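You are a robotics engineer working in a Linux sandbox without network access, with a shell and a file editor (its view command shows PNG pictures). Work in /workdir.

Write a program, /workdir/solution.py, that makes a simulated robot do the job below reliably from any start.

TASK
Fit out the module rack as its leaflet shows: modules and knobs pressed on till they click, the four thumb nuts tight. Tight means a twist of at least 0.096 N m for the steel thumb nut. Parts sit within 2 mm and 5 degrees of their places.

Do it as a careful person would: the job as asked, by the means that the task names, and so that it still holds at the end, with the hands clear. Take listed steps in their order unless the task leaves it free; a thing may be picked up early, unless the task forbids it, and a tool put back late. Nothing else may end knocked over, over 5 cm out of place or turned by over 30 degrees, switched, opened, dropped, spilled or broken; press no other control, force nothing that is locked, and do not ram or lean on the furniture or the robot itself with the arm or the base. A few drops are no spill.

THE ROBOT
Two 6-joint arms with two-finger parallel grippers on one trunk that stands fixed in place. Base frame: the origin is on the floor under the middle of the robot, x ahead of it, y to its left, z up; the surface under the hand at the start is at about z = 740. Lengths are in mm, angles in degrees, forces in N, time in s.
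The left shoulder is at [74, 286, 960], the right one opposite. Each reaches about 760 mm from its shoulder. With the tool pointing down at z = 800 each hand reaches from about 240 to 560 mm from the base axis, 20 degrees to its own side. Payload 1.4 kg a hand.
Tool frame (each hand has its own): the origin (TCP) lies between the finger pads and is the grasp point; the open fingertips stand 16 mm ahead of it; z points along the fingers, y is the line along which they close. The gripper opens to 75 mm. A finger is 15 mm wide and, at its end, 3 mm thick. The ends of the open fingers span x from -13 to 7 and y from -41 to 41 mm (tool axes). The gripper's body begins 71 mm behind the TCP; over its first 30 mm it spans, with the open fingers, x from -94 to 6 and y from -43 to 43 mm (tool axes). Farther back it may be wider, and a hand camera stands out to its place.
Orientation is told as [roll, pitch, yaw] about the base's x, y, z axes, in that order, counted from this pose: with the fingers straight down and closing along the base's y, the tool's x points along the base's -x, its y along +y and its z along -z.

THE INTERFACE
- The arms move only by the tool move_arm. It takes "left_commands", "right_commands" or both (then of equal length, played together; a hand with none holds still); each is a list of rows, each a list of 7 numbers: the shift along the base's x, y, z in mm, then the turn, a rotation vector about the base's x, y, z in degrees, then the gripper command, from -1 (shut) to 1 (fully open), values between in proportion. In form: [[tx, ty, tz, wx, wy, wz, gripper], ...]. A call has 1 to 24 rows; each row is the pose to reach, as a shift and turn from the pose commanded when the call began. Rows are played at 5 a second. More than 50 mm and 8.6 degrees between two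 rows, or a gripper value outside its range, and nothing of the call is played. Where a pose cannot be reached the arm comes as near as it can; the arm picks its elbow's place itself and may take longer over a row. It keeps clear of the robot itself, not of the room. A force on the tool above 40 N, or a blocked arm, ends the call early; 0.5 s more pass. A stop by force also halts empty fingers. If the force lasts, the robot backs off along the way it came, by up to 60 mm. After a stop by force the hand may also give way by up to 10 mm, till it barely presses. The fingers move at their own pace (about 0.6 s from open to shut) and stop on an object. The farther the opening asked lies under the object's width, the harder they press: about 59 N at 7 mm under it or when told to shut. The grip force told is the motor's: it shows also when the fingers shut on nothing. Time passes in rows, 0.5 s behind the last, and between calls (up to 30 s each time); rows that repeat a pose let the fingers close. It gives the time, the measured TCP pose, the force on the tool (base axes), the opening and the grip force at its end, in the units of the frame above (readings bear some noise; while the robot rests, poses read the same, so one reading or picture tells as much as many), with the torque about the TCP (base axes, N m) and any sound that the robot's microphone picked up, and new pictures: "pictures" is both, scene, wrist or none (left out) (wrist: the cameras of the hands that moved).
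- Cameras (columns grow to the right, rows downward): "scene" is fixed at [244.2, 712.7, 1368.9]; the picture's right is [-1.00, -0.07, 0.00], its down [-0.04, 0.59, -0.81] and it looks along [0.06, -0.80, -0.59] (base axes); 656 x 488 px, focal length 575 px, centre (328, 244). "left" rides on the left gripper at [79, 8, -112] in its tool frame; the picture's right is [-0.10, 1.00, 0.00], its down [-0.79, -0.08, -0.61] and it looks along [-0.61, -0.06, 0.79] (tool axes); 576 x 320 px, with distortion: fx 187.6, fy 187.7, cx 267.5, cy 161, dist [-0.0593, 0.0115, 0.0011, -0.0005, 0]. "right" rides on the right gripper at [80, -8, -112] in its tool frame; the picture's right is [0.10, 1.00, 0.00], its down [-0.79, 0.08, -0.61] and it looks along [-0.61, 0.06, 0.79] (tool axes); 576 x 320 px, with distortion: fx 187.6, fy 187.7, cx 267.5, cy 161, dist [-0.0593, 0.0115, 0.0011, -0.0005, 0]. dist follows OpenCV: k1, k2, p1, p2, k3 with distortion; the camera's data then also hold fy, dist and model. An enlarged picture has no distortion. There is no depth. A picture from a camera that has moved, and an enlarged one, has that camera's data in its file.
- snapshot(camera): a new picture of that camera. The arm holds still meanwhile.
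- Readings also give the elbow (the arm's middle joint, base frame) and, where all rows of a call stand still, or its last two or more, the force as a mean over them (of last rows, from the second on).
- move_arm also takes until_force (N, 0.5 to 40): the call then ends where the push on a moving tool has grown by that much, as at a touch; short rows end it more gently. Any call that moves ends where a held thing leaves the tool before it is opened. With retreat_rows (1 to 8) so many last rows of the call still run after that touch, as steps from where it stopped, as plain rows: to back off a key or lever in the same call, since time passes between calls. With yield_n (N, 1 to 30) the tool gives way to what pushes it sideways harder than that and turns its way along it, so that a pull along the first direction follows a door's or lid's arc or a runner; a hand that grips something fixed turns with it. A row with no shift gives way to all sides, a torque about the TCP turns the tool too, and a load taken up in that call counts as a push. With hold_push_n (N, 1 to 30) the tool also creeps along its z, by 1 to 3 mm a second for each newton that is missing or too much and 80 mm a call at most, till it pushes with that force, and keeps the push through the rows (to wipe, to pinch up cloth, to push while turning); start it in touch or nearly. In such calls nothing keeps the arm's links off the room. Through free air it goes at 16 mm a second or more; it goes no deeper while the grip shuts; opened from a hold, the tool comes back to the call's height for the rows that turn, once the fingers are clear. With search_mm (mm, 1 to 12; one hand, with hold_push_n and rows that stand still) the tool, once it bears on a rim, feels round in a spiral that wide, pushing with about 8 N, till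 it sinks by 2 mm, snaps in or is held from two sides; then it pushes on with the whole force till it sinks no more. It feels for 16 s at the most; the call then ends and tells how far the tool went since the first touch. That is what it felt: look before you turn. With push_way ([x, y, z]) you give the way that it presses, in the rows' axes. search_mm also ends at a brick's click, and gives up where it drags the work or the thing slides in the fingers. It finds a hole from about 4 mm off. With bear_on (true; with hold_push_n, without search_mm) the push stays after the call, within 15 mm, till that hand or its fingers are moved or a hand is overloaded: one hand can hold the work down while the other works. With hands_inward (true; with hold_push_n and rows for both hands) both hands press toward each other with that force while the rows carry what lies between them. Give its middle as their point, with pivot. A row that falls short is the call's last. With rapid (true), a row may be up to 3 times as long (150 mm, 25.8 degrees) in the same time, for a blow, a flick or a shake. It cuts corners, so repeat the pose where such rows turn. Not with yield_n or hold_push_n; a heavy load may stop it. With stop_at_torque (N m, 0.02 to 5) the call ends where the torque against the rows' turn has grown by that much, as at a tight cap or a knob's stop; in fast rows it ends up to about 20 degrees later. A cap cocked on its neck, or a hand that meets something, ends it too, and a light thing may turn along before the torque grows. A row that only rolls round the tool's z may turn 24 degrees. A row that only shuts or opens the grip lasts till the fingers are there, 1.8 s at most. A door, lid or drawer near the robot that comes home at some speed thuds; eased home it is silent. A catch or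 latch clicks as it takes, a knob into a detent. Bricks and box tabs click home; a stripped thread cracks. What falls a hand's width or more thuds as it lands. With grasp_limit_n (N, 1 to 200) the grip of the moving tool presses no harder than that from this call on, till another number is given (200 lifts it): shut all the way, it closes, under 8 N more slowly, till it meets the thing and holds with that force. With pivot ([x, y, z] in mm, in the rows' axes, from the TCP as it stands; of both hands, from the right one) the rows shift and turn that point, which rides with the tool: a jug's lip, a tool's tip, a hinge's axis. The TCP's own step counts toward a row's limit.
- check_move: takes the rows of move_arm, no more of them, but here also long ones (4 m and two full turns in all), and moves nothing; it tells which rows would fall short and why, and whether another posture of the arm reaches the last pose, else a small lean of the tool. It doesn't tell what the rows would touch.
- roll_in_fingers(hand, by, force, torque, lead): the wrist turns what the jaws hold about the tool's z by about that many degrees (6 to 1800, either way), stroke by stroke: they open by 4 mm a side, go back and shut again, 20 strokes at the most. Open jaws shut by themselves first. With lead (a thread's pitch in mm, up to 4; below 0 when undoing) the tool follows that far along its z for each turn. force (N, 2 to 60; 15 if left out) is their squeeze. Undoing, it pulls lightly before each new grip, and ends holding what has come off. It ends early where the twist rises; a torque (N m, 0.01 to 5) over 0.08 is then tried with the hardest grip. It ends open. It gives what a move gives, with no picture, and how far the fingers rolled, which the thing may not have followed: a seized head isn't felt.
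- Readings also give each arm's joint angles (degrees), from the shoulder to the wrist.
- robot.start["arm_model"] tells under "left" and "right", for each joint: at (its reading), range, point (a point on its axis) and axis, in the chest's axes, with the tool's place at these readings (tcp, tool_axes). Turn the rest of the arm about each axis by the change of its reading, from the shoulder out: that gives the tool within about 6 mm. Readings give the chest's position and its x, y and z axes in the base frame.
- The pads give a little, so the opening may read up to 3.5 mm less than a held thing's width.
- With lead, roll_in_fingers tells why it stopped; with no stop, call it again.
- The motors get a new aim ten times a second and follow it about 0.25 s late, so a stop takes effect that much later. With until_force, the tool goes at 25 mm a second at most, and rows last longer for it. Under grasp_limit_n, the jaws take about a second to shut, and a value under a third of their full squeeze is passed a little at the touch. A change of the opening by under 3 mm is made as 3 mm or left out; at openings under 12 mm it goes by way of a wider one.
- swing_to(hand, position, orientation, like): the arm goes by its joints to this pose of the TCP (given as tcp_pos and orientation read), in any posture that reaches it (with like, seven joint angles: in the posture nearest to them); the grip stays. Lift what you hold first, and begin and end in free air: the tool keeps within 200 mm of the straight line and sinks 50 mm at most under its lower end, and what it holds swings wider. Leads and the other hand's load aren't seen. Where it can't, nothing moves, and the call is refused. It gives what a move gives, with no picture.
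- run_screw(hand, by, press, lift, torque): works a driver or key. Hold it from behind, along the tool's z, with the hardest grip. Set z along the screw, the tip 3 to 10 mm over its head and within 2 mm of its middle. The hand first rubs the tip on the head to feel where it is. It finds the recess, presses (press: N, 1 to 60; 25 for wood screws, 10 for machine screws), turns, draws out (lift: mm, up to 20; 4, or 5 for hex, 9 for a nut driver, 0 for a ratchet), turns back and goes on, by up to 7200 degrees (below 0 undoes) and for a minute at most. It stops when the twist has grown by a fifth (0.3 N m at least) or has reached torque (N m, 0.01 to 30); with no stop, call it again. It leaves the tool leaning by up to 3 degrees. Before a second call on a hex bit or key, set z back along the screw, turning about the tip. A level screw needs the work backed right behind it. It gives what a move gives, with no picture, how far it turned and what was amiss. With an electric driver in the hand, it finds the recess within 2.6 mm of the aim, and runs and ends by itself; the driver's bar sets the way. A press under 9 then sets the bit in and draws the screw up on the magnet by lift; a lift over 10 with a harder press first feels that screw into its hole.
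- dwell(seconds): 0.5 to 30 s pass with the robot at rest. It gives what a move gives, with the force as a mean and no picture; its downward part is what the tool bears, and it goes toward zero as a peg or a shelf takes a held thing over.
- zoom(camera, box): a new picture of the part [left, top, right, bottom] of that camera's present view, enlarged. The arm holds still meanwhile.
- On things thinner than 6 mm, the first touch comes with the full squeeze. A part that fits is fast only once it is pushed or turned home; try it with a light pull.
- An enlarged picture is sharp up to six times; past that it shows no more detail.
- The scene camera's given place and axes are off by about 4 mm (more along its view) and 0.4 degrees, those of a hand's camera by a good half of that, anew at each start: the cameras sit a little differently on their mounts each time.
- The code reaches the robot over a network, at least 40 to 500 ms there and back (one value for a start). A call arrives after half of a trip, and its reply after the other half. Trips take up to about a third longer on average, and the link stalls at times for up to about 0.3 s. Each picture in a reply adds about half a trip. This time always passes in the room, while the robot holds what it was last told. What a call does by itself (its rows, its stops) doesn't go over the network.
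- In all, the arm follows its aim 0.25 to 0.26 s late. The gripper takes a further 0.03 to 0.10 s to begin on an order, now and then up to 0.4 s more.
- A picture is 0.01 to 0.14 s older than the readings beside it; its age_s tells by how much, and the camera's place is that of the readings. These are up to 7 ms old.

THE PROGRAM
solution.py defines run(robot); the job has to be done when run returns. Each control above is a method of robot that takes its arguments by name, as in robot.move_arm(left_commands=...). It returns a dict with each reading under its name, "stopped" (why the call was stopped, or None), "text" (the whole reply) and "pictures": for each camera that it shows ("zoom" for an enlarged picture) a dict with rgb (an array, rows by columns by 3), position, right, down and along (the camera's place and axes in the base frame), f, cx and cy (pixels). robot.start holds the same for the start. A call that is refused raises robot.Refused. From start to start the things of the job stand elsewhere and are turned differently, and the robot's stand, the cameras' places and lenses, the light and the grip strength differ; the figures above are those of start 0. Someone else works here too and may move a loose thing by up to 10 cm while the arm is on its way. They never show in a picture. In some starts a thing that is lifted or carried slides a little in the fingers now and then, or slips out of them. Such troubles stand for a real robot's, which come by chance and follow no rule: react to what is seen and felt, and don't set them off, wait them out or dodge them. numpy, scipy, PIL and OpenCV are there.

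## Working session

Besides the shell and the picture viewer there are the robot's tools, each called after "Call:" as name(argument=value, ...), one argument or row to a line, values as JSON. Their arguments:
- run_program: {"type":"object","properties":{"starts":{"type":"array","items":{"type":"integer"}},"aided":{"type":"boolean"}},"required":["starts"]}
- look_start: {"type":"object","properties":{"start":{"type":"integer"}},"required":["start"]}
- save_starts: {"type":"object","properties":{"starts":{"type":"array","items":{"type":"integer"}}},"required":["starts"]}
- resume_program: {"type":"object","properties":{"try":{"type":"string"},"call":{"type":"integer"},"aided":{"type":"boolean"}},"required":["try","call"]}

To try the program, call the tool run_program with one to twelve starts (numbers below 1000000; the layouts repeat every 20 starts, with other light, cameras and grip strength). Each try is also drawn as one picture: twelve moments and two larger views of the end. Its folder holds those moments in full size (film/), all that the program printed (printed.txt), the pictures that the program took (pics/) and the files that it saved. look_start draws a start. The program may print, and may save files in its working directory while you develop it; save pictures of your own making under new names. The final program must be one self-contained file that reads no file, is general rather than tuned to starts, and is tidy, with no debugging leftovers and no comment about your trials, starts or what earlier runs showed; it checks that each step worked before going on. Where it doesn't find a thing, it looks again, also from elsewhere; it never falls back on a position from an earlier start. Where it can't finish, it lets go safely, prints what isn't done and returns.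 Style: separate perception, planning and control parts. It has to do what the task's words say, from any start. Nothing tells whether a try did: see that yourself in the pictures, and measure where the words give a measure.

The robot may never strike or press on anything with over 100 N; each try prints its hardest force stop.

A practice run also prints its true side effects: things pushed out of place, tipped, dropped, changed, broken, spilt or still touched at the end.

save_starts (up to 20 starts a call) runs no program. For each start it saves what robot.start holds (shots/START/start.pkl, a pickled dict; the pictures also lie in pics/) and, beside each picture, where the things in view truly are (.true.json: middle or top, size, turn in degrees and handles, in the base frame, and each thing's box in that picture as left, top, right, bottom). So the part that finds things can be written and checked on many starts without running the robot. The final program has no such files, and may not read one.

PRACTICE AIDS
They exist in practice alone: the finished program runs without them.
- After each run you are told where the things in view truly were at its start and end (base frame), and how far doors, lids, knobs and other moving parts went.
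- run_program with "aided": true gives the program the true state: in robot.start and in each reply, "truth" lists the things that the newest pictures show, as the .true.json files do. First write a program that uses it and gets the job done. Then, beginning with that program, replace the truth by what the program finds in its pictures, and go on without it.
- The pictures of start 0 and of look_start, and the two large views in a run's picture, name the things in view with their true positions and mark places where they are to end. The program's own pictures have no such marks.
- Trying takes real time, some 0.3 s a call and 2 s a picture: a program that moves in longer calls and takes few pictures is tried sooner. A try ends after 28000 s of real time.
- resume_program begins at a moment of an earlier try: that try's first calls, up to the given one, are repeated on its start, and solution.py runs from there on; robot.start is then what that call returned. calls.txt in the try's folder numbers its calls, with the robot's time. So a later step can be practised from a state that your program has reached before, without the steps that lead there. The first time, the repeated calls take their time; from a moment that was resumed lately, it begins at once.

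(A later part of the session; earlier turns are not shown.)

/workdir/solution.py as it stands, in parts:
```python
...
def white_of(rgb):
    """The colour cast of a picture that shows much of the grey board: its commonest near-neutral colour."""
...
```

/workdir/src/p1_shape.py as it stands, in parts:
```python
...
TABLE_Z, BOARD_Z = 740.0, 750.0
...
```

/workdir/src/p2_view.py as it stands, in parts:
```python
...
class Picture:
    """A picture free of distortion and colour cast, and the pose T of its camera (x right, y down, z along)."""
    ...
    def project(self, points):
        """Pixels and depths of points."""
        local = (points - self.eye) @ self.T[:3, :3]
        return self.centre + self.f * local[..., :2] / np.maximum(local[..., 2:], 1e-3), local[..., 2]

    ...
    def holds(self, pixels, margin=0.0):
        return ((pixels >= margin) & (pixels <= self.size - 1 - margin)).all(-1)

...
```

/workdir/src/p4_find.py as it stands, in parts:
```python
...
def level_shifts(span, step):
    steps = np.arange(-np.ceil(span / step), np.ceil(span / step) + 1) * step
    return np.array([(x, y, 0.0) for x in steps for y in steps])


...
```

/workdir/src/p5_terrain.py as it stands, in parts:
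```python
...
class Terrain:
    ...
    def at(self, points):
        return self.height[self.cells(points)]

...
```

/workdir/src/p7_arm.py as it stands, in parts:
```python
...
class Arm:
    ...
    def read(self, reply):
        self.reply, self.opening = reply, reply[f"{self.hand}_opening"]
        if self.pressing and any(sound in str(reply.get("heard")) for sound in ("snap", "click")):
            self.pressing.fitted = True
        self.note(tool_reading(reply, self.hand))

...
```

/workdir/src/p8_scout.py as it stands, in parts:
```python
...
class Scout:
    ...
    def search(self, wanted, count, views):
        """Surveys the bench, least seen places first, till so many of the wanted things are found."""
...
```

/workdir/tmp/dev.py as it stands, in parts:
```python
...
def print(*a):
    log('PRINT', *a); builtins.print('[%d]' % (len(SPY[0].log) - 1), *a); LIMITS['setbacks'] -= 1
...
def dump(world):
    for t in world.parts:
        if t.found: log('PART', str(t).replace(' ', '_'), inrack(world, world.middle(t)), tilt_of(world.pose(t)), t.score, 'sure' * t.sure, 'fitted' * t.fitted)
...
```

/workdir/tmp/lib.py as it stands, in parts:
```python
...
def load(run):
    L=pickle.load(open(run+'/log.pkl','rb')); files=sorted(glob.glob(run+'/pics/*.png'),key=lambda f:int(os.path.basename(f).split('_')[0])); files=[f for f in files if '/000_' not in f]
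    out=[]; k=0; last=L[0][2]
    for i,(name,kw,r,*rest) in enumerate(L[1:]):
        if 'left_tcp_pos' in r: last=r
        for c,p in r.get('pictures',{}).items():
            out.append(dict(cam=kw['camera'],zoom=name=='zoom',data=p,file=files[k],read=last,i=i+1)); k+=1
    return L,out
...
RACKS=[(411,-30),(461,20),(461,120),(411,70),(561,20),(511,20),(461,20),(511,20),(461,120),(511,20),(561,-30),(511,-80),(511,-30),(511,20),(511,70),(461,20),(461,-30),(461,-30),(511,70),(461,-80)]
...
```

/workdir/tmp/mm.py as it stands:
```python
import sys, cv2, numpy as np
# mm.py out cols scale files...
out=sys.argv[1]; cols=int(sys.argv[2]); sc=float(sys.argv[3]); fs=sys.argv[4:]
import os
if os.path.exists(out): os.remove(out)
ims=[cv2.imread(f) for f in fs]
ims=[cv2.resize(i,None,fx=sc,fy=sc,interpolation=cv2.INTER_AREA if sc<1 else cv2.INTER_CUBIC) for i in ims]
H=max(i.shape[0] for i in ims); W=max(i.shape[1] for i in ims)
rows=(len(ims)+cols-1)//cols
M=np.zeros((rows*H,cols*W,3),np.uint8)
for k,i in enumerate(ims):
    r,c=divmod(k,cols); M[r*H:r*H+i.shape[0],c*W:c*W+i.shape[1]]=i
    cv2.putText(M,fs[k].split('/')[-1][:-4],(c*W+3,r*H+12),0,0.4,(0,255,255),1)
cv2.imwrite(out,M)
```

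```bash
cd /workdir && python3 - <<'EOF'
import glob
f=sorted(glob.glob('runs/043_start364/pics/*.png')); print(len(f), f[:14])
EOF
cat src/p2_view.py
```

```text
54 ['runs/043_start364/pics/000_left.png', 'runs/043_start364/pics/000_right.png', 'runs/043_start364/pics/000_scene.png', 'runs/043_start364/pics/005_left.png', 'runs/043_start364/pics/006_zoom.png', 'runs/043_start364/pics/008_left.png', 'runs/043_start364/pics/009_zoom.png', 'runs/043_start364/pics/012_left.png', 'runs/043_start364/pics/013_zoom.png', 'runs/043_start364/pics/015_left.png', 'runs/043_start364/pics/016_zoom.png', 'runs/043_start364/pics/022_right.png', 'runs/043_start364/pics/024_right.png', 'runs/043_start364/pics/027_right.png']


# ======================================================================================================
# Perception: pictures and edges
# ======================================================================================================

# Hue and its spread in degrees, and the least saturation, of the coloured materials in white light.
HUES = {"red": (1, 9, 0.40), "blue": (216, 20, 0.30), "yellow": (48, 6.5, 0.50), "green": (122, 24, 0.25),
        "brown": (16, 14, 0.20), "wood": (33, 8, 0.25)}
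PIXEL_MIDDLE = 0.5


def material_odds(rgb):
    """How well each white-balanced colour suits each material, from 0 to 1; the materials are the last axis."""
    flat = np.ascontiguousarray(rgb, np.float32).reshape(1, -1, 3)
    hue, saturation, value = cv2.cvtColor(np.maximum(flat, 0), cv2.COLOR_RGB2HSV)[0].T
    chroma = saturation * value
    vividness = chroma / np.minimum(value + 6, 140)             # glare adds white to a colour
    gloom = np.clip(0.9 - value / 45, 0, 0.5)                   # in deep shade any colour is possible
    odds = np.ones((len(hue), len(MATERIALS)), np.float32)
    for name, (middle, spread, least) in HUES.items():
        off = (hue - middle + 180) % 360 - 180
        odds[:, MATERIAL[name]] = np.maximum(np.exp(-0.5 * off ** 2 / (spread ** 2 + (120 / (chroma + 2)) ** 2))
                                             * np.clip(0.5 + (vividness - least) / 0.3, 0, 1), gloom)
    plain = np.clip(0.5 + (0.27 - chroma / (value + 20)) / 0.25, 0, 1)
    odds[:, MATERIAL["grey"]] = plain
    odds[:, MATERIAL["dark"]] = np.maximum(plain, np.clip(1.5 - value / 40, 0, 1)) * np.clip(2 - value / 90, 0.2, 1)
    return odds.reshape(rgb.shape[:-1] + (len(MATERIALS),))


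def white_of(rgb):
    """The colour cast of a picture that shows much of the grey board: its commonest near-neutral colour."""
    colours = cv2.blur(np.asarray(rgb, np.float32), (5, 5))[::4, ::4].reshape(-1, 3)
    colours = colours[(colours.min(1) > 45) & (colours.max(1) < 235)]
    colours /= colours.mean(1, keepdims=True)
    white = np.array([1.04, 1.0, 0.96])
    for width in np.geomspace(0.07, 0.025, 12):
        weight = np.exp(-0.5 * ((colours - white) ** 2).sum(1) / width ** 2)
        white = (weight @ colours + white) / (weight.sum() + 1)
    return white


def camera_pose(data):
    U, _, V = np.linalg.svd(np.array([data["right"], data["down"], data["along"]], float).T)
    return pose(data["position"], U @ V)


def edge_contrast(step, brightness):
    contrast = step / (6 + 0.12 * brightness)
    return contrast ** 2 / (1 + contrast ** 2)


class Picture:
    """A picture free of distortion and colour cast, and the pose T of its camera (x right, y down, z along)."""

    def __init__(self, data, white):
        self.f, self.centre = float(data["f"]), np.array([data["cx"], data["cy"]], float) - PIXEL_MIDDLE
        image = np.asarray(data["rgb"])
        if data.get("dist") is not None:
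            K = np.array([[self.f, 0, self.centre[0]], [0, self.f, self.centre[1]], [0, 0, 1]])
            lens = K.copy()
            lens[1, 1] = data.get("fy", self.f)
            image = cv2.undistort(image, lens, np.asarray(data["dist"], float), None, K)
        self.image = (image / white).astype(np.float32)
        self.T = camera_pose(data)
        self.hand = None                # the gripper's shape and pose when the picture was taken

    @property
    def size(self):
        return np.array(self.image.shape[1::-1])

    @property
    def eye(self):
        return self.T[:3, 3]

    def around(self, point, radius, grain=0.0):
        """The part that shows a ball round a point, shrunk till a pixel spans grain mm; None if it is out of view."""
        pixel, depth = self.project(point)
        if depth < 40:
            return None
        half = 12 + 1.3 * radius * self.f / depth
        low, high = np.maximum(pixel - half, 0).astype(int), np.minimum(pixel + half, self.size).astype(int)
        scale = min(1.0, depth / (self.f * grain + 1e-9))
        if (scale * (high - low)).min() < 14:
            return None
        part = copy.copy(self)
        part.image = cv2.resize(self.image[low[1]:high[1], low[0]:high[0]], None, fx=scale, fy=scale,
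                                interpolation=cv2.INTER_AREA)
        part.f, part.centre = self.f * scale, (self.centre - low + PIXEL_MIDDLE) * scale - PIXEL_MIDDLE
        return part

    def project(self, points):
        """Pixels and depths of points."""
        local = (points - self.eye) @ self.T[:3, :3]
        return self.centre + self.f * local[..., :2] / np.maximum(local[..., 2:], 1e-3), local[..., 2]

    def rays(self, pixels):
        pixels = np.asarray(pixels, float)
        flat = (pixels - self.centre) / self.f
        return unit(np.concatenate([flat, np.ones(pixels.shape[:-1] + (1,))], -1) @ self.T[:3, :3].T)

    def on_level(self, pixels, z):
        rays = self.rays(pixels)
        return self.eye + rays * ((z - self.eye[2]) / np.minimum(rays[..., 2:], -1e-3))

    def holds(self, pixels, margin=0.0):
        return ((pixels >= margin) & (pixels <= self.size - 1 - margin)).all(-1)

    def at(self, pixels, image=None):
        pixels = np.asarray(pixels, np.float32)
        return cv2.remap(self.image if image is None else image, pixels[..., 0], pixels[..., 1], cv2.INTER_LINEAR,
                         borderMode=cv2.BORDER_REPLICATE)


def cast(origin, rays, solids):
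    """Traces unit rays through (shape, pose) pairs: distance, pair's number, solid's number and material."""
    distance = np.full(len(rays), np.inf)
    owner, part, material = np.full(len(rays), -1), np.full(len(rays), -1), np.zeros(len(rays), int)
    for k, (shape, T) in enumerate(solids):
        to_middle = carry(T, shape.middle) - origin
        gap = to_middle @ to_middle - shape.radius ** 2
        near = np.flatnonzero(rays @ to_middle > np.sqrt(gap)) if gap > 0 else np.arange(len(rays))
        if len(near):
            t, solid = shape.hits((origin - T[:3, 3]) @ T[:3, :3], rays[near] @ T[:3, :3])
            closer = t < distance[near]
            near, solid = near[closer], solid[closer]
            distance[near], owner[near], part[near], material[near] = t[closer], k, solid, shape.materials[solid]
    return distance, owner, part, material


class Edges:
    """Points on those edges of some solids that a picture should show, and where it does show them."""

    CHOICES = 3

    def __init__(self, picture, solids, wanted, pitch=9.0):
        self.picture = picture
        eye, found = picture.eye, []
        for k in wanted:
            shape, T = solids[k]
            span = max(np.linalg.norm(carry(T, shape.middle) - eye), 0.8 * shape.radius)
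            spacing = np.clip(pitch * span / picture.f, shape.radius / 40, shape.radius / 5)
            points, tangents, steps = shape.edge_points(carry(inverse(T), eye), spacing)
            found.append((carry(T, points), tangents @ T[:3, :3].T, points + steps, np.full(len(points), k)))
        points, tangents, local, owner = (np.concatenate(column) for column in zip(*found))
        pixels, depth = picture.project(points)
        along = picture.project(points + 0.1 * tangents)[0] - pixels
        keep = picture.holds(pixels, 6) & (depth > 30) & (np.linalg.norm(along, axis=1) * depth > 0.02 * picture.f)
        points, local, owner, pixels, along = points[keep], local[keep], owner[keep], pixels[keep], unit(along[keep])
        normal = np.c_[-along[:, 1], along[:, 0]]
        probes = pixels + np.array([0, -2, 2, -5, 5])[:, None, None] * normal
        distance, hit, part, material = (a.reshape(5, -1) for a in
                                         cast(eye, picture.rays(probes.reshape(-1, 2)), solids))
        range_ = np.linalg.norm(points - eye, axis=1)
        shown = (distance[0] > range_ - 0.4) & ~((distance[3:] < range_ - 12) & (hit[3:] != owner)).any(0)
        outline = np.abs(np.minimum(distance[1], 5e3) - np.minimum(distance[2], 5e3)) > 4 + 12 * range_ / picture.f
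        crease = (material[1] == material[2]) & ~outline & (hit[1] == hit[2])
        shown &= ~(crease & (part[1] != part[2]))
        self.local, self.owner, self.normal, self.range = local[shown], owner[shown], normal[shown], range_[shown]
        self.round = np.array([not shape.corners for shape, _ in solids])[self.owner]
        self.trust = np.where(material[1] == material[2], np.where(crease, 0.3, 0.6), 1.0)[shown]
        self.before, self.after = material[1][shown], material[2][shown]
        self.darker_first = 1.0 * (self.before == MATERIAL["dark"]) - (self.after == MATERIAL["dark"])
        self.pixels = picture.project(self.points([T for _, T in solids]))[0]
        self.offset = self.strength = np.zeros((len(self.pixels), self.CHOICES))

    def points(self, poses):
        T = np.asarray(poses)[self.owner]
        return np.einsum("nij,nj->ni", T[:, :3, :3], self.local) + T[:, :3, 3]

    def search(self, reach):
        """Finds the best steps in colour along each normal, judged by the materials that belong on both sides."""
        if len(self.pixels) == 0:
            return self
        widest = int(np.ceil(np.max(reach)))
        across = np.arange(-widest - 4, widest + 5)
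        line = self.pixels[:, None] + across[None, :, None] * self.normal[:, None]
        tangent = np.c_[self.normal[:, 1], -self.normal[:, 0]][:, None]
        profile = sum(self.picture.at(line + k * tangent) for k in (-1.5, -0.5, 0.5, 1.5)) / 4
        width, rows = profile.shape[1] - 6, np.arange(len(line))
        one, two, three = (profile[:, 3 + k:3 + k + width] - profile[:, 3 - k:3 - k + width] for k in (1, 2, 3))
        step = np.linalg.norm(0.55 * one + 0.35 * two + 0.1 * three, axis=2)
        near, far = (profile[:, :width] + profile[:, 1:width + 1]) / 2, (profile[:, 5:-1] + profile[:, 6:]) / 2
        suits = ((0.1 + 0.9 * material_odds(near)[rows, :, self.before])
                 * (0.1 + 0.9 * material_odds(far)[rows, :, self.after]))
        suits *= np.where((far - near).sum(2) * self.darker_first[:, None] < 0, 0.3, 1.0)
        score = (suits * edge_contrast(step, (near + far).mean(2)))[:, 1:-1]
        left, middle, right = step[:, :-2], step[:, 1:-1], step[:, 2:]
        score *= ((middle > left) & (middle >= right) & self.picture.holds(line[:, 4:-4], 2)
                  & (np.abs(across[4:-4]) <= np.reshape(reach, (-1, 1))))
        exact = across[4:-4] + 0.5 * (left - right) / np.minimum(left - 2 * middle + right, -1e-6)
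        best = np.argsort(-score, axis=1)[:, :self.CHOICES]
        self.strength = np.take_along_axis(score, best, 1)
        self.offset = np.where(self.strength > 0, np.take_along_axis(exact, best, 1), 0.0)
        return self

    def compare(self, poses, sigma):
        """For each point: its miss of its likeliest edge in pixels, the weight of that match, and the rate at
        which a twist of its solid moves it across the edge."""
        picture, points = self.picture, self.points(poses)
        pixels, depth = picture.project(points)
        slant = -((pixels - picture.centre) * self.normal).sum(1) / picture.f
        rate = (np.c_[self.normal, slant] * (picture.f / np.maximum(depth, 1))[:, None]) @ picture.T[:3, :3].T
        miss = self.offset - ((pixels - self.pixels) * self.normal).sum(1, keepdims=True)
        odds = self.strength * np.exp(-0.5 * (miss / np.reshape(sigma, (-1, 1))) ** 2)
        total = odds.sum(1)
        frames = np.asarray(poses)[self.owner, :3]
        turning, spin = np.cross(points - frames[..., 3], rate), frames[..., 2] * self.round[:, None]
        turning -= spin * (turning * spin).sum(1, keepdims=True)        # a round thing looks the same however it is spun
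        return (odds * miss).sum(1) / (total + 1e-9), total / (total + 0.12), np.c_[rate, turning]

    def noise(self):
        """The error of a point in pixels. Those of one solid err together, so many count for no more than a few."""
        counts = np.bincount(self.owner, self.trust)[self.owner]
        return np.hypot(0.35, 0.12 * self.picture.f / self.range) * np.sqrt((1 + counts / 25) / self.trust)
```

```bash
cd /workdir && P=runs/043_start364/pics; python3 tmp/mm.py tmp/a.png 2 1.3 $P/000_left.png $P/000_right.png $P/005_left.png $P/022_right.png $P/024_right.png $P/027_right.png
```

```text
(no output)
```

View /workdir/tmp/a.png

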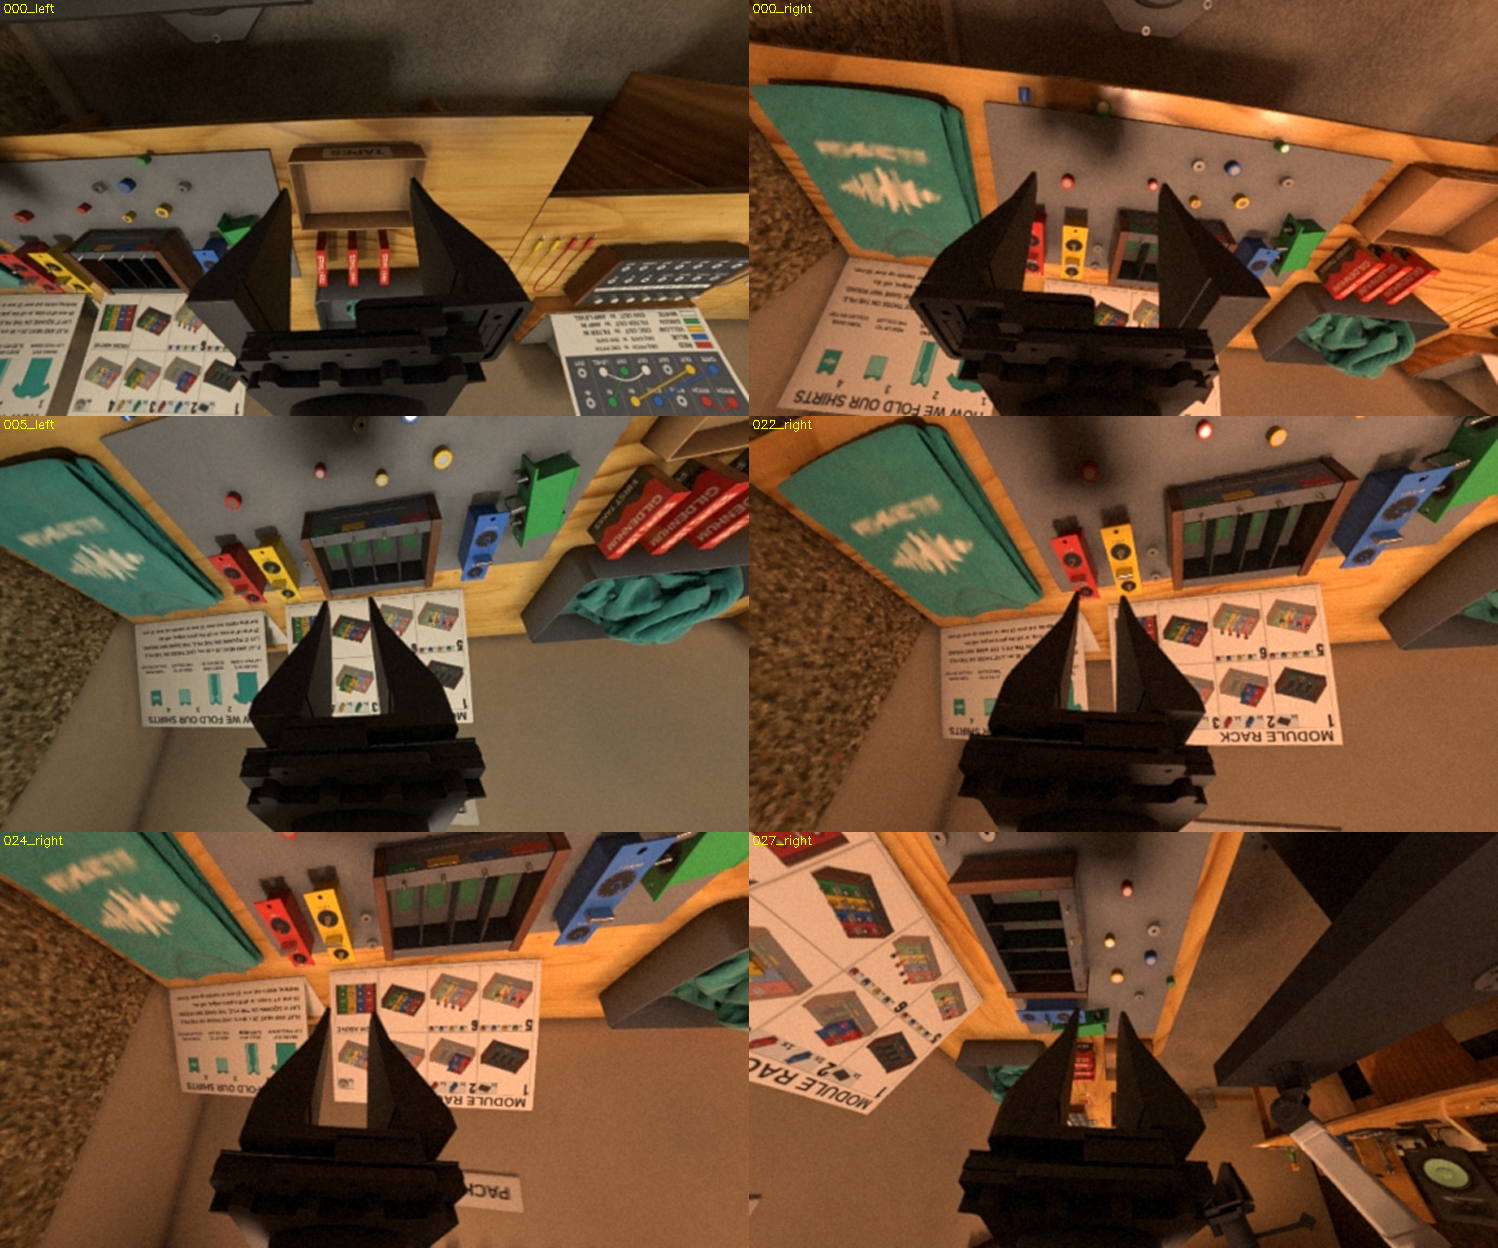

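```bash
cd /workdir && export OPENBLAS_NUM_THREADS=1 && python3 - <<'EOF'
import solution as S, numpy as np, cv2, glob
from PIL import Image
np.set_printoptions(precision=3,suppress=True)
for n,pt in (('005_left',(200,40)),('022_right',(200,40)),('024_right',(250,40)),('027_right',(330,60)),('000_scene',None)):
    im=np.array(Image.open(f'runs/043_start364/pics/{n}.png').convert('RGB'))
    b=im[pt[1]-4:pt[1]+4,pt[0]-4:pt[0]+4].reshape(-1,3).mean(0) if pt else np.ones(3)
    print(n,S.white_of(im),b,b/b.mean())
EOF
cat src/p4_find.py
```

```text
005_left [1.077 1.014 0.908] [113.062 106.516  95.406] [1.077 1.014 0.909]
022_right [1.04  0.925 1.035] [125.281  91.406  69.922] [1.311 0.957 0.732]
024_right [1.078 0.923 0.999] [62.141 30.203  4.562] [1.924 0.935 0.141]
027_right [1.095 0.922 0.983] [134.062  97.578  75.109] [1.311 0.954 0.735]
000_scene [1.116 1.018 0.866] [1. 1. 1.] [1. 1. 1.]


# ======================================================================================================
# Perception: finding and recognising things
# ======================================================================================================

class Cues:
    """Maps of how well each pixel of a picture suits an edge in each of eight directions, and each material."""

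    def __init__(self, picture):
        self.picture, image = picture, picture.image
        gx, gy = (cv2.Sobel(image, cv2.CV_32F, *order, scale=0.25) for order in ((1, 0), (0, 1)))
        xx, xy, yy = (gx * gx).sum(2), (gx * gy).sum(2), (gy * gy).sum(2)
        steps = np.sqrt(np.abs(np.dstack([c * c * xx + 2 * c * s * xy + s * s * yy for c, s in
                                          ((np.cos(a), np.sin(a)) for a in np.arange(8) * np.pi / 8)])))
        along = (steps / (steps.max(2, keepdims=True) + 1e-6)) ** 4
        self.edge = cv2.GaussianBlur(along * edge_contrast(steps, image.mean(2, keepdims=True)), (0, 0), 0.7)
        self.odds = 0.1 + 0.9 * material_odds(image)

    def votes(self, shape, T, others, shifts):
        """The support for a shape at each of some shifts from a pose, and the most that it could have."""
        picture = self.picture
        edges = Edges(picture, [(shape, T), picture.hand, *others], [0], pitch=4)
        pixels = picture.project(edges.points([T]) + shifts[:, None])[0]
        heading = np.round(np.arctan2(edges.normal[:, 1], edges.normal[:, 0]) * 8 / np.pi).astype(int) % 8
        support = picture.holds(pixels) * edges.trust
        for side, cue, channel in ((0, self.edge, heading), (-2, self.odds, edges.before), (2, self.odds, edges.after)):
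            spot = np.clip(np.round(pixels + side * edges.normal).astype(int), 0, picture.size - 1)
            support = support * cue[spot[..., 1], spot[..., 0], channel]
        return support.sum(1), edges.trust.sum()


def level_shifts(span, step):
    steps = np.arange(-np.ceil(span / step), np.ceil(span / step) + 1) * step
    return np.array([(x, y, 0.0) for x in steps for y in steps])


def best_guesses(shape, poses, others, pictures, span, count):
    """Slides a shape from each of some poses over the level; returns the poses that the pictures support best."""
    grain = np.clip(shape.radius / 18, 0.9, 4.5)
    middles = np.array([carry(T, shape.middle) for T in poses])
    extent = np.linalg.norm(middles - middles.mean(0), axis=1).max() + shape.radius + 1.4 * span
    parts = [picture.around(middles.mean(0), extent, grain) for picture in pictures]
    cues, shifts, guesses = [Cues(part) for part in parts if part], level_shifts(span, 1.3 * grain), []
    for T in poses if cues else []:
        support, due = (sum(column) for column in zip(*(cue.votes(shape, T, others, shifts) for cue in cues)))
        guesses.append((support.max() / (due + 15), shifted(T, shifts[support.argmax()])))
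    return [T for _, T in sorted(guesses, key=lambda guess: -guess[0])[:count]]


class Fit:
    """A shape's pose, refined from a guess by its edges in some pictures, and how well these match."""

    CAMERA_SLOP = 0.8       # how far the pictures may disagree about a place

    def __init__(self, shape, guess, prior, others, pictures):
        self.shape, self.T = shape, guess
        stiffness = np.eye(6 + 3 * len(pictures)) / self.CAMERA_SLOP ** 2
        stiffness[:6, :6] = np.linalg.inv(prior)
        offsets, slop = np.zeros((len(pictures), 3)), np.clip(shape.radius / 7, 2.5, 10)
        for reach_mm in (slop, slop / 2.5):
            middle, views = carry(self.T, shape.middle), []
            for k, picture in enumerate(pictures):
                part = picture.around(middle, shape.radius + reach_mm, max(0.25, reach_mm / 8))
                if part:
                    reach = max(3, reach_mm * part.f / np.linalg.norm(middle - part.eye))
                    edges = Edges(part, [(shape, shifted(self.T, offsets[k])), part.hand, *others], [0], pitch=6)
                    views += [(k, edges.search(reach), reach, edges.noise())] if len(edges.pixels) else []
            for share in np.linspace(1, 0, 5):
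                H, pull = stiffness, stiffness @ np.r_[twist_to(self.T, guess), -offsets.ravel()]
                for k, edges, reach, noise in views:
                    sigma = 0.9 * (reach / 2) ** share
                    miss, weight, rate = edges.compare([shifted(self.T, offsets[k])], sigma)
                    weight = weight / (noise * sigma / 0.9) ** 2
                    rate = np.hstack([rate, np.kron(np.arange(len(pictures)) == k, rate[:, :3])])
                    H, pull = H + rate.T @ (rate * weight[:, None]), pull + rate.T @ (weight * miss)
                step = np.linalg.solve(H, pull)
                self.T, offsets = nudged(self.T, step[:6]), offsets + step[6:].reshape(-1, 3)
        self.covariance = np.linalg.inv(H)[:6, :6]
        matched = sum(edges.compare([shifted(self.T, offsets[k])], 0.9)[1] @ edges.trust for k, edges, _, _ in views)
        self.score = matched / (8 + sum(edges.trust.sum() for _, edges, _, _ in views))


def find_rack(world, picture, near=None):
    """The best fit of the rack, near a pose or anywhere, in a picture whose camera may be several degrees off."""
    shape = Shape().add(world.rack.shape, np.zeros(3))
    for module in world.modules.values():
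        if module.parent is world.rack:
            shape.add(module.shape, module.local[:3, 3])
    shape.done()
    if near is None:
        poses = [pose((x, y, BOARD_Z), rots(2, yaw * DEG)) for x in range(360, 700, 90) for y in range(-225, 230, 90)
                 for yaw in range(-18, 19, 6)]
    else:
        poses = [near @ pose(shift, rots(2, yaw * DEG)) for shift in level_shifts(40, 40)[::2] for yaw in (-5, 0, 5)]
    fits = [Fit(shape, T, spread(20, 5), [], [picture])
            for T in best_guesses(shape, poses, [], [picture], 45 if near is None else 25, 6)]
    return max(fits, key=lambda fit: fit.score, default=None)


def find_held(world, thing, picture):
    """The best fit of a thing that may have slid down or swung between the fingers."""
    tool, T, others = world.pose(thing.parent), world.pose(thing), world.solids([thing])
    pads = carry(tool, GRIP_POINT)
    poses = [pose(pads - slide * EZ, rot(swing * DEG * tool[:3, 1])) @ shifted(T, -pads)
             for slide in (0, 2, 4, 6, 9, 12) for swing in (0, -5, 5, -12, 12, -22, 22)]
    fits = [Fit(thing.shape, guess, spread((1, 1, 2), 2, guess[:3, :3] @ thing.shape.middle), others, [picture])
            for guess in best_guesses(thing.shape, poses, others, [picture], 1, 6)]
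    return max(fits, key=lambda fit: fit.score - 0.2 * np.linalg.norm(twist_to(T, fit.T)[3:]), default=None)


LYING_MODULE = 88 * DEG
SEARCH_AREA = np.array([[-262.0, -355.0], [160.0, 358.0]])        # where parts can lie, in the frame of the site


def resting(shape, R, middle, floor):
    """The pose of a shape that is turned by R and rests on a level, with its middle over a point."""
    return pose((*(middle - R @ shape.middle)[:2], floor - (shape.skin @ R[2]).min()), R)


def likely_poses(world, thing, place):
    """The poses in which a thing may rest at a place, by kind of rest, each kind with its spread."""
    floors = np.unique(world.floor(place + level_shifts(17, 17)))

    def poses(turns, yaws):
        return [resting(thing.shape, rots(2, yaw) @ R, place, floor) for floor in levels for R in turns
                for yaw in np.linspace(0, 2 * np.pi, yaws, endpoint=False)]

    if thing.kind == "module":
        levels = [BOARD_Z]
        return [(poses([np.eye(3)], 36), spread((8, 8, 0.3), (0.3, 0.3, 8))),
                (poses(rots(0, [LYING_MODULE, -LYING_MODULE]), 36), spread((8, 8, 1.5), (2, 2, 8), 30 * EZ))]
    levels, flat = floors, spread((3, 3, 0.3), (0.5, 0.5, 15))
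    kinds = [(poses([np.eye(3)], 1), flat), (poses([rots(0, np.pi)], 1), flat), (poses([rots(0, np.pi / 2)], 16), flat)]
    if len(floors) > 1:
        levels = [TABLE_Z]
        kinds.append((poses(rots(0, np.array([35, 145]) * DEG), 4), spread((3, 3, 1.5), 8)))
    return kinds


class Cover:
    """How much of a module's colour round a place a pose of the module accounts for, in some pictures."""

    def __init__(self, module, place, others, pictures):
        self.shape, self.colour, self.views = module.shape, MATERIAL[module.colour], []
        for part in filter(None, (picture.around(place, 90, 1.5) for picture in pictures)):
            odds = cv2.blur(material_odds(part.image)[..., self.colour], (4, 4))[2::4, 2::4].ravel()
            rays = part.rays(np.stack(np.meshgrid(*(np.arange(2, n, 4) - 0.5 for n in part.size)), -1)).reshape(-1, 3)
            known, _, _, material = cast(part.eye, rays, [part.hand, *others])
            self.views.append((part.eye, rays, known, np.interp(odds, (0, 0.3, 0.5, 1), (-1, 0, 0, 1)) * (material != self.colour)))
        self.total = sum(np.maximum(gain, 0).sum() for *_, gain in self.views)

    def __call__(self, T):
        share = 0.0
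        for eye, rays, known, gain in self.views:
            distance, _, _, material = cast(eye, rays, [(self.shape, T)])
            share += gain[(material == self.colour) & (distance < known + 5)].sum() / self.total
        return share

    def guesses(self, rng, count):
        """Random poses on the line of sight to the colour; most lean little."""
        eye, rays, _, gain = self.views[0]
        ray, lean = np.maximum(gain, 1e-6) @ rays, rng.uniform(0, 30 * DEG, count) * rng.normal(size=(2, count))
        turns = rots(2, rng.uniform(-np.pi, np.pi, count)) @ rots(1, lean[0]) @ rots(0, rng.integers(0, 4, count) * np.pi / 2 + lean[1])
        middles = eye + np.outer((BOARD_Z + rng.uniform(25, 100, count) - eye[2]) / ray[2], ray)
        return poses_of(middles - turns @ self.shape.middle, turns)

    def improved(self, T, rng, steps):
        """Keeps those of ever smaller random changes that cover more."""
        best, middle, ray = self(T), pose(self.shape.middle), unit(carry(T, self.shape.middle) - self.views[0][0])
        for scale in np.geomspace(1.4, 0.35, steps):
            twist = scale * np.r_[rng.normal(0, 5, 3) + rng.normal(0, 8) * ray, rng.normal(0, 7 * DEG, 3)]
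            changed = nudged(T @ middle, twist) @ inverse(middle)
            best, T = max((best, T), (self(changed), changed), key=lambda rated: rated[0])
        return T


def leaning_fits(world, module, place, others, pictures, hints):
    """Fits of a module that has fallen and may lean on anything: first by its colour, then by its edges."""
    cover, rng, shape, body = Cover(module, place, others, pictures), world.rng, module.shape, pose((0, 0, 29))
    if cover.total < 25:
        return []
    guesses = sorted((cover.improved(T, rng, 150) for T in sorted(cover.guesses(rng, 1500), key=cover)[-20:]), key=cover)
    flips = [body @ pose(R=rots(2, a * np.pi) @ rots(0, b * np.pi / 2)) @ inverse(body) for a in range(2) for b in range(4)]
    least = cover(guesses[-1]) - 0.2
    guesses = [*hints, *(cover.improved(T @ flip, rng, 80) for T in guesses[-8:] for flip in flips)]
    for _ in range(3):
        fits = [Fit(shape, T, spread(10, 10, T[:3, :3] @ shape.middle), others, pictures) for T in guesses]
        fits = sorted((fit for fit in fits if cover(fit.T) > least), key=lambda fit: -fit.score)[:8]
        guesses = [fit.T for fit in fits]
    return fits


def best_views(pictures, place, others, count):
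    """The pictures that show a place best, from directions as different as there are."""
    rated = []
    for picture in pictures:
        pixel, depth = picture.project(place)
        ray = place - picture.eye
        hidden = cast(picture.eye, unit(ray + level_shifts(5, 5)), [picture.hand, (STAND, np.eye(4)), *others])[0] < np.linalg.norm(ray) - 25
        if depth > 0 and picture.holds(pixel, 10) and hidden.mean() < 0.5:
            rated.append([min(picture.f / depth, 2.5) * (1 - hidden.mean()), picture, ray])
    chosen = []
    while rated and len(chosen) < count:
        _, picture, ray = rated.pop(int(np.argmax([entry[0] for entry in rated])))
        chosen.append(picture)
        for entry in rated:
            entry[0] *= min(1.0, 0.4 + angle_between(ray, entry[2]))
    return chosen


def same_rest(thing, A, B):
    """Whether two poses of a thing are about the same; a round thing may be spun about its axis."""
    turn = np.linalg.norm(twist_to(A, B)[3:]) if thing.kind == "module" else angle_between(A[:3, 2], B[:3, 2])
    return turn < 25 * DEG and np.linalg.norm(carry(A, thing.shape.middle) - carry(B, thing.shape.middle)) < 12


def supported(world, shape, T):
    """Whether a thing in this pose rests on the level that lies under its middle."""
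    return np.abs(world.floor(carry(T, shape.middle) + level_shifts(5, 5)) - carry(T, shape.skin)[:, 2].min()).min() < 5


class Verdict:
    """Which of some things lies at a place, and how: the best fit, and its lead over any other answer.

    Given a list of hints, that is of earlier poses, a module may also lean or lie on other things.
    """

    def __init__(self, world, things, place, pictures, span, hints=None):
        others, fits = world.solids(but=things), []
        self.views = best_views(pictures, place, others, 3)
        for thing in things if self.views else []:
            for poses, prior in likely_poses(world, thing, place):
                guesses = best_guesses(thing.shape, poses, others, self.views, span, min(4, len(poses)))
                fits += [(Fit(thing.shape, T, prior, others, self.views), thing) for T in guesses]
        fits = [(fit, thing) for fit, thing in fits if supported(world, fit.shape, fit.T)]
        flat = max((fit.score for fit, _ in fits), default=0.0)
        if hints is not None and not things[0].round and flat < 0.7:
            fits += [(fit, things[0]) for fit in leaning_fits(world, things[0], place, others, self.views, hints) if fit.score > flat + 0.08]
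        fits.sort(key=lambda entry: -entry[0].score)
        self.score = self.lead = 0.0
        if fits:
            self.fit, self.thing = fits[0]
            rivals = [fit.score for fit, thing in fits if thing is not self.thing or not same_rest(thing, fit.T, self.fit.T)]
            self.score = self.fit.score
            self.lead = self.score - max(rivals, default=0.0)
        self.merit = self.score + min(self.lead, 0.15)


def unexplained(world, picture, materials=MATERIALS):
    """For each pixel: the point that it shows a little over the floor, and whether nothing known of these materials is in the way."""
    step = 3
    pixels = np.stack(np.meshgrid(*(np.arange(1, n + 2, step) for n in picture.size)), -1)
    solids = [(world.board.shape, world.pose(world.board)), picture.hand, (STAND, np.eye(4)), *world.solids([world.board])]
    _, owner, _, material = cast(picture.eye, picture.rays(pixels.reshape(-1, 2)), solids)
    taken = ((owner > 0) & np.isin(material, [MATERIAL[name] for name in materials])) | ((owner == 0) & (material == MATERIAL["any"]))
    taken = cv2.dilate(np.kron(taken.reshape(pixels.shape[:2]), np.ones((step, step), np.uint8)), np.ones((5, 5), np.uint8))
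    width, height = picture.size
    points = picture.on_level(np.stack(np.meshgrid(np.arange(width), np.arange(height)), -1), BOARD_Z + 5)
    on_site = carry(inverse(world.site), points)[..., :2]
    return points, (taken[:height, :width] == 0) & ((on_site > SEARCH_AREA[0]) & (on_site < SEARCH_AREA[1])).all(-1)


def pixel_areas(points):
    return np.linalg.norm(np.cross(np.gradient(points, axis=0), np.gradient(points, axis=1)), axis=2)


def module_spot(world, picture, colour):
    """The middle of the largest patch of a colour, if that is too large for a knob."""
    points, free = unexplained(world, picture, (colour, "brown", "dark"))
    patch = free & (material_odds(cv2.blur(picture.image, (3, 3)))[..., MATERIAL[colour]] > 0.6)
    count, labels = cv2.connectedComponents(patch.astype(np.uint8))
    areas = np.bincount(labels.ravel(), (pixel_areas(points) * patch).ravel(), count)
    if areas.max() < 1500:
        return None
    ray = picture.rays(np.argwhere(labels == areas.argmax()).mean(0)[::-1])
    to_level = (BOARD_Z + 30 - picture.eye[2]) / min(ray[2], -1e-3)
    return picture.eye + ray * min(to_level, cast(picture.eye, ray[None], world.solids())[0][0] - 20)


def outline_strengths(image, free, grain):
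    """How strong the edges round each pixel are in their weakest direction, and in their strongest."""
    gx, gy = (cv2.Sobel(np.log(image + 12), cv2.CV_32F, *order, scale=0.125) * free[..., None] for order in ((1, 0), (0, 1)))
    steepness = np.sqrt((gx * gx + gy * gy).sum(2)) + 1e-6
    weight = np.clip(steepness - 0.02, 0, 0.08) / steepness ** 2 * 1000 / grain
    xx, xy, yy = (cv2.GaussianBlur(((a * b).sum(2) * weight).astype(np.float32), (0, 0), 8 / grain)
                  for a, b in ((gx, gx), (gx, gy), (gy, gy)))
    half_gap = np.hypot((xx - yy) / 2, xy)
    return (xx + yy) / 2 - half_gap, (xx + yy) / 2 + half_gap


def small_spots(world, picture):
    """Small patches that stand out from the floor round them: strength, place, and the colours that they have."""
    points, free = unexplained(world, picture)
    if not free.any():
        return []
    areas = pixel_areas(points)
    grain = np.sqrt(np.median(areas[free]))
    image = cv2.GaussianBlur(picture.image, (0, 0), 0.8)
    floor = cv2.medianBlur(np.clip(image, 0, 255).astype(np.uint8), 2 * int(np.clip(22 / grain, 8, 45)) + 1)
    odd = np.minimum(np.abs(np.log((image + 10) / (floor + 10.0))).max(2), 0.5) * free
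    odd = cv2.GaussianBlur(odd.astype(np.float32), (0, 0), 4.5 / grain)
    peaks = (odd >= cv2.dilate(odd, np.ones((2 * int(9 / grain) + 1,) * 2, np.uint8))) & (odd > 0.09) & free
    (weakest, strongest), odds, spots = outline_strengths(image, free, grain), material_odds(image), []
    ring = 21 * rots(2, np.arange(0, 360, 15) * DEG)[:, :, 0]
    for peak in map(tuple, np.argwhere(peaks & (weakest > 7))):
        around = np.abs(points - points[peak]).max(2) < 14
        near, surround = free & around, np.sort(picture.at(picture.project(points[peak] + ring)[0][None], odd)[0])[-4]
        colours = [colour for colour in COLOURS if areas[near] @ (odds[near, MATERIAL[colour]] > 0.55) > 12]
        strength = weakest[peak] ** 2 / strongest[peak] * (odd[peak] - 0.7 * surround) * (near.sum() / around.sum()) ** 4
        if strength > (0.15 if colours else 0.5):
            spots.append((strength, picture.on_level(peak[::-1], world.floor(points[peak]) + 7), colours))
    return spots
```

```bash
cd /workdir && export OPENBLAS_NUM_THREADS=1 && grep -n "BOARD_HALF\|TABLE_Z =\|BOARD_Z =\|STAND\b.*=" src/p0*.py src/p1*.py | head; cat tmp/lib.py | head -40; cat runs/043_start364/pics/022_right.json | head -c 700
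```

```text
src/p1_shape.py:131:TABLE_Z, BOARD_Z = 740.0, 750.0
src/p1_shape.py:139:BOARD_HALF = np.array([164.4, 319.3])
src/p1_shape.py:190:    x, y = np.outer(BOARD_HALF, [-1, 1])
import sys,glob,pickle,json,os,time
for f in sorted(glob.glob('/workdir/src/p[0-9]*.py')): exec(compile(open(f).read(),f,'exec'))
np.set_printoptions(precision=2,suppress=True,linewidth=200)
D6=np.array([1,1,1,57.3,57.3,57.3])
def readpose(r,h): return pose(r[h+'_tcp_pos'],Rotation.from_euler('xyz',r[h+'_orientation'],degrees=True).as_matrix()@TOOL_DOWN)
def load(run):
    L=pickle.load(open(run+'/log.pkl','rb')); files=sorted(glob.glob(run+'/pics/*.png'),key=lambda f:int(os.path.basename(f).split('_')[0])); files=[f for f in files if '/000_' not in f]
    out=[]; k=0; last=L[0][2]
    for i,(name,kw,r,*rest) in enumerate(L[1:]):
        if 'left_tcp_pos' in r: last=r
        for c,p in r.get('pictures',{}).items():
            out.append(dict(cam=kw['camera'],zoom=name=='zoom',data=p,file=files[k],read=last,i=i+1)); k+=1
    return L,out
def pdata(e): return dict(e['data'],rgb=cv2.imread(e['file'])[:,:,::-1])
def draw(p,solids,wanted,sc=1,reach=3,gain=1):
    E=Edges(p,solids,wanted).search(reach); im=np.clip(p.image[:,:,::-1]*gain,0,255).astype(np.uint8); im=cv2.resize(im,None,fx=sc,fy=sc,interpolation=cv2.INTER_CUBIC)
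    miss,w,_=E.compare([T for _,T in solids],1.0)
    for px,ww in zip(E.pixels,w):
        cv2.circle(im,tuple(np.round(((px+.5)*sc-.5)*16).astype(int)),16,(0,255,0) if ww>.4 else (255,0,255),-1,cv2.LINE_AA,4)
    return im
def montage(ims,cols,path='/workdir/tmp/a.png'):
    H=max(i.shape[0] for i in ims); W=max(i.shape[1] for i in ims); ims=[np.pad(i,((0,H-i.shape[0]),(0,W-i.shape[1]),(0,0))) for i in ims]
    while len(ims)%cols: ims.append(0*ims[0])
    cv2.imwrite(path,np.vstack([np.hstack(ims[i:i+cols]) for i in range(0,len(ims),cols)]))
RACKS=[(411,-30),(461,20),(461,120),(411,70),(561,20),(511,20),(461,20),(511,20),(461,120),(511,20),(561,-30),(511,-80),(511,-30),(511,20),(511,70),(461,20),(461,-30),(461,-30),(511,70),(461,-80)]
class Replay:
    """feeds logged pictures to a fresh World"""
    def __init__(s,run):
        s.L,s.P=load(run); st=s.L[0][2]
        s.world=World({h:inverse(readpose(st,h))@camera_pose(st['pictures'][h]) for h in HANDS}); s.white={}; s.at=0
    def pictures(s):
        for e in s.P:
            h=e['cam']
            if h=='scene': continue
            for name,kw,r,_ in s.L[s.at:e['i']]:
                for k in HANDS:
                    if k+'_tcp_pos' in r:
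                        q=joints_for(k,readpose(r,k))
                        if np.isfinite(q).all(): s.world.arm_moved(k,q)
            s.at=e['i']; d=pdata(e)
{"position": [314.4, -100.8, 1095.5], "right": [0.2652, 0.9641, -0.0158], "down": [0.536, -0.1338, 0.8335], "along": [0.8015, -0.2295, -0.5522], "f": 187.6, "cx": 267.5, "cy": 161.0, "fy": 187.7, "dist": [-0.0593, 0.0115, 0.0011, -0.0005, 0], "model": "radial", "age_s": 0.042}
```

```bash
cd /workdir && export OPENBLAS_NUM_THREADS=1 && cat > tmp/wh.py <<'EOF'
exec(open('/workdir/tmp/lib.py').read())
import re
seen={}
for run in sorted(glob.glob('/workdir/runs/0*_start*')):
    m=re.search(r'(\d+)_start(\d+)$',run)
    if not m: continue
    s=int(m.group(2)); got={}
    for cam in ('scene','left','right'):
        f=sorted(glob.glob(f'{run}/pics/*_{cam}.png')); f=f[:1] if cam=='scene' else [x for x in f if '/000_' not in x][:1]
        if f: got[cam]=f[0]
    if len(got)==3 and int(m.group(1))>=12: seen[s]=got
def new_white(data):
    p=Picture(data,1.0)
    grid=np.array([440,20,BOARD_Z])+level_shifts(190,5)*[0.75,1,1]
    px,depth=p.project(grid); ok=p.holds(px,3)&(depth>0)
    c=p.at(px[ok][None],cv2.blur(p.image,(5,5)))[0]
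    c=c[(c.min(1)>30)&(c.max(1)<245)]; c=c/c.mean(1,keepdims=True)
    some=c[::10]
    w=some[np.exp(-0.5*((some[:,None]-c)**2).sum(2)/0.025**2).sum(1).argmax()]
    k=np.exp(-0.5*((c-w)**2).sum(1)/0.025**2)
    return k@c/k.sum(), len(c), k.mean()
def true_white(data,s):
    p=Picture(data,1.0); x,y=RACKS[s%20]
    grid=np.array([(a,b,BOARD_Z) for a in np.arange(x-190,x-90,5.) for b in np.arange(y-230,y+230,5.)]+[(a,y+k*b,BOARD_Z) for a in np.arange(x-90,x+70,5.) for b in np.arange(110,160,5.) for k in (-1,1)])
    px,depth=p.project(grid); ok=p.holds(px,3)&(depth>0)
    if ok.sum()<20: return np.full(3,np.nan)
    c=p.at(px[ok][None],cv2.blur(p.image,(5,5)))[0]; c=c[(c.min(1)>30)]; c=c/c.mean(1,keepdims=True)
    some=c[::5]
    return some[np.exp(-0.5*((some[:,None]-c)**2).sum(2)/0.025**2).sum(1).argmax()]
R=[]
for s,got in sorted(seen.items()):
    for cam,f in got.items():
        d=json.load(open(f[:-4]+'.json')); d['rgb']=cv2.imread(f)[:,:,::-1]
        o,(n,cnt,mass),t=white_of(d['rgb']),new_white(d),true_white(d,s)
        R.append((s,cam,o,n,t,cnt,mass))
        if not (np.abs(o-t).max()<0.04 and np.abs(n-t).max()<0.04): print(s,cam,'old',o,'new',n,'true',t,cnt,'%.2f'%mass,f[14:])
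T=np.array([r[4] for r in R]); print(len(R),np.nanpercentile(T,[0,2,16,50,84,98,100],axis=0), 'mass',np.percentile([r[6] for r in R],[0,2,16,50]),'cnt',np.percentile([r[5] for r in R],[0,2,16,50]))
pickle.dump(seen,open('/workdir/tmp/wh.pkl','wb'))
EOF
python3 tmp/wh.py 2>&1 | tail -60
```

```text
Traceback (most recent call last):
  File "/workdir/tmp/wh.py", line 33, in <module>
    d=json.load(open(f[:-4]+'.json')); d['rgb']=cv2.imread(f)[:,:,::-1]
                ~~~~^^^^^^^^^^^^^^^^
FileNotFoundError: [Errno 2] No such file or directory: '/workdir/runs/020_start1/pics/000_scene.json'
```

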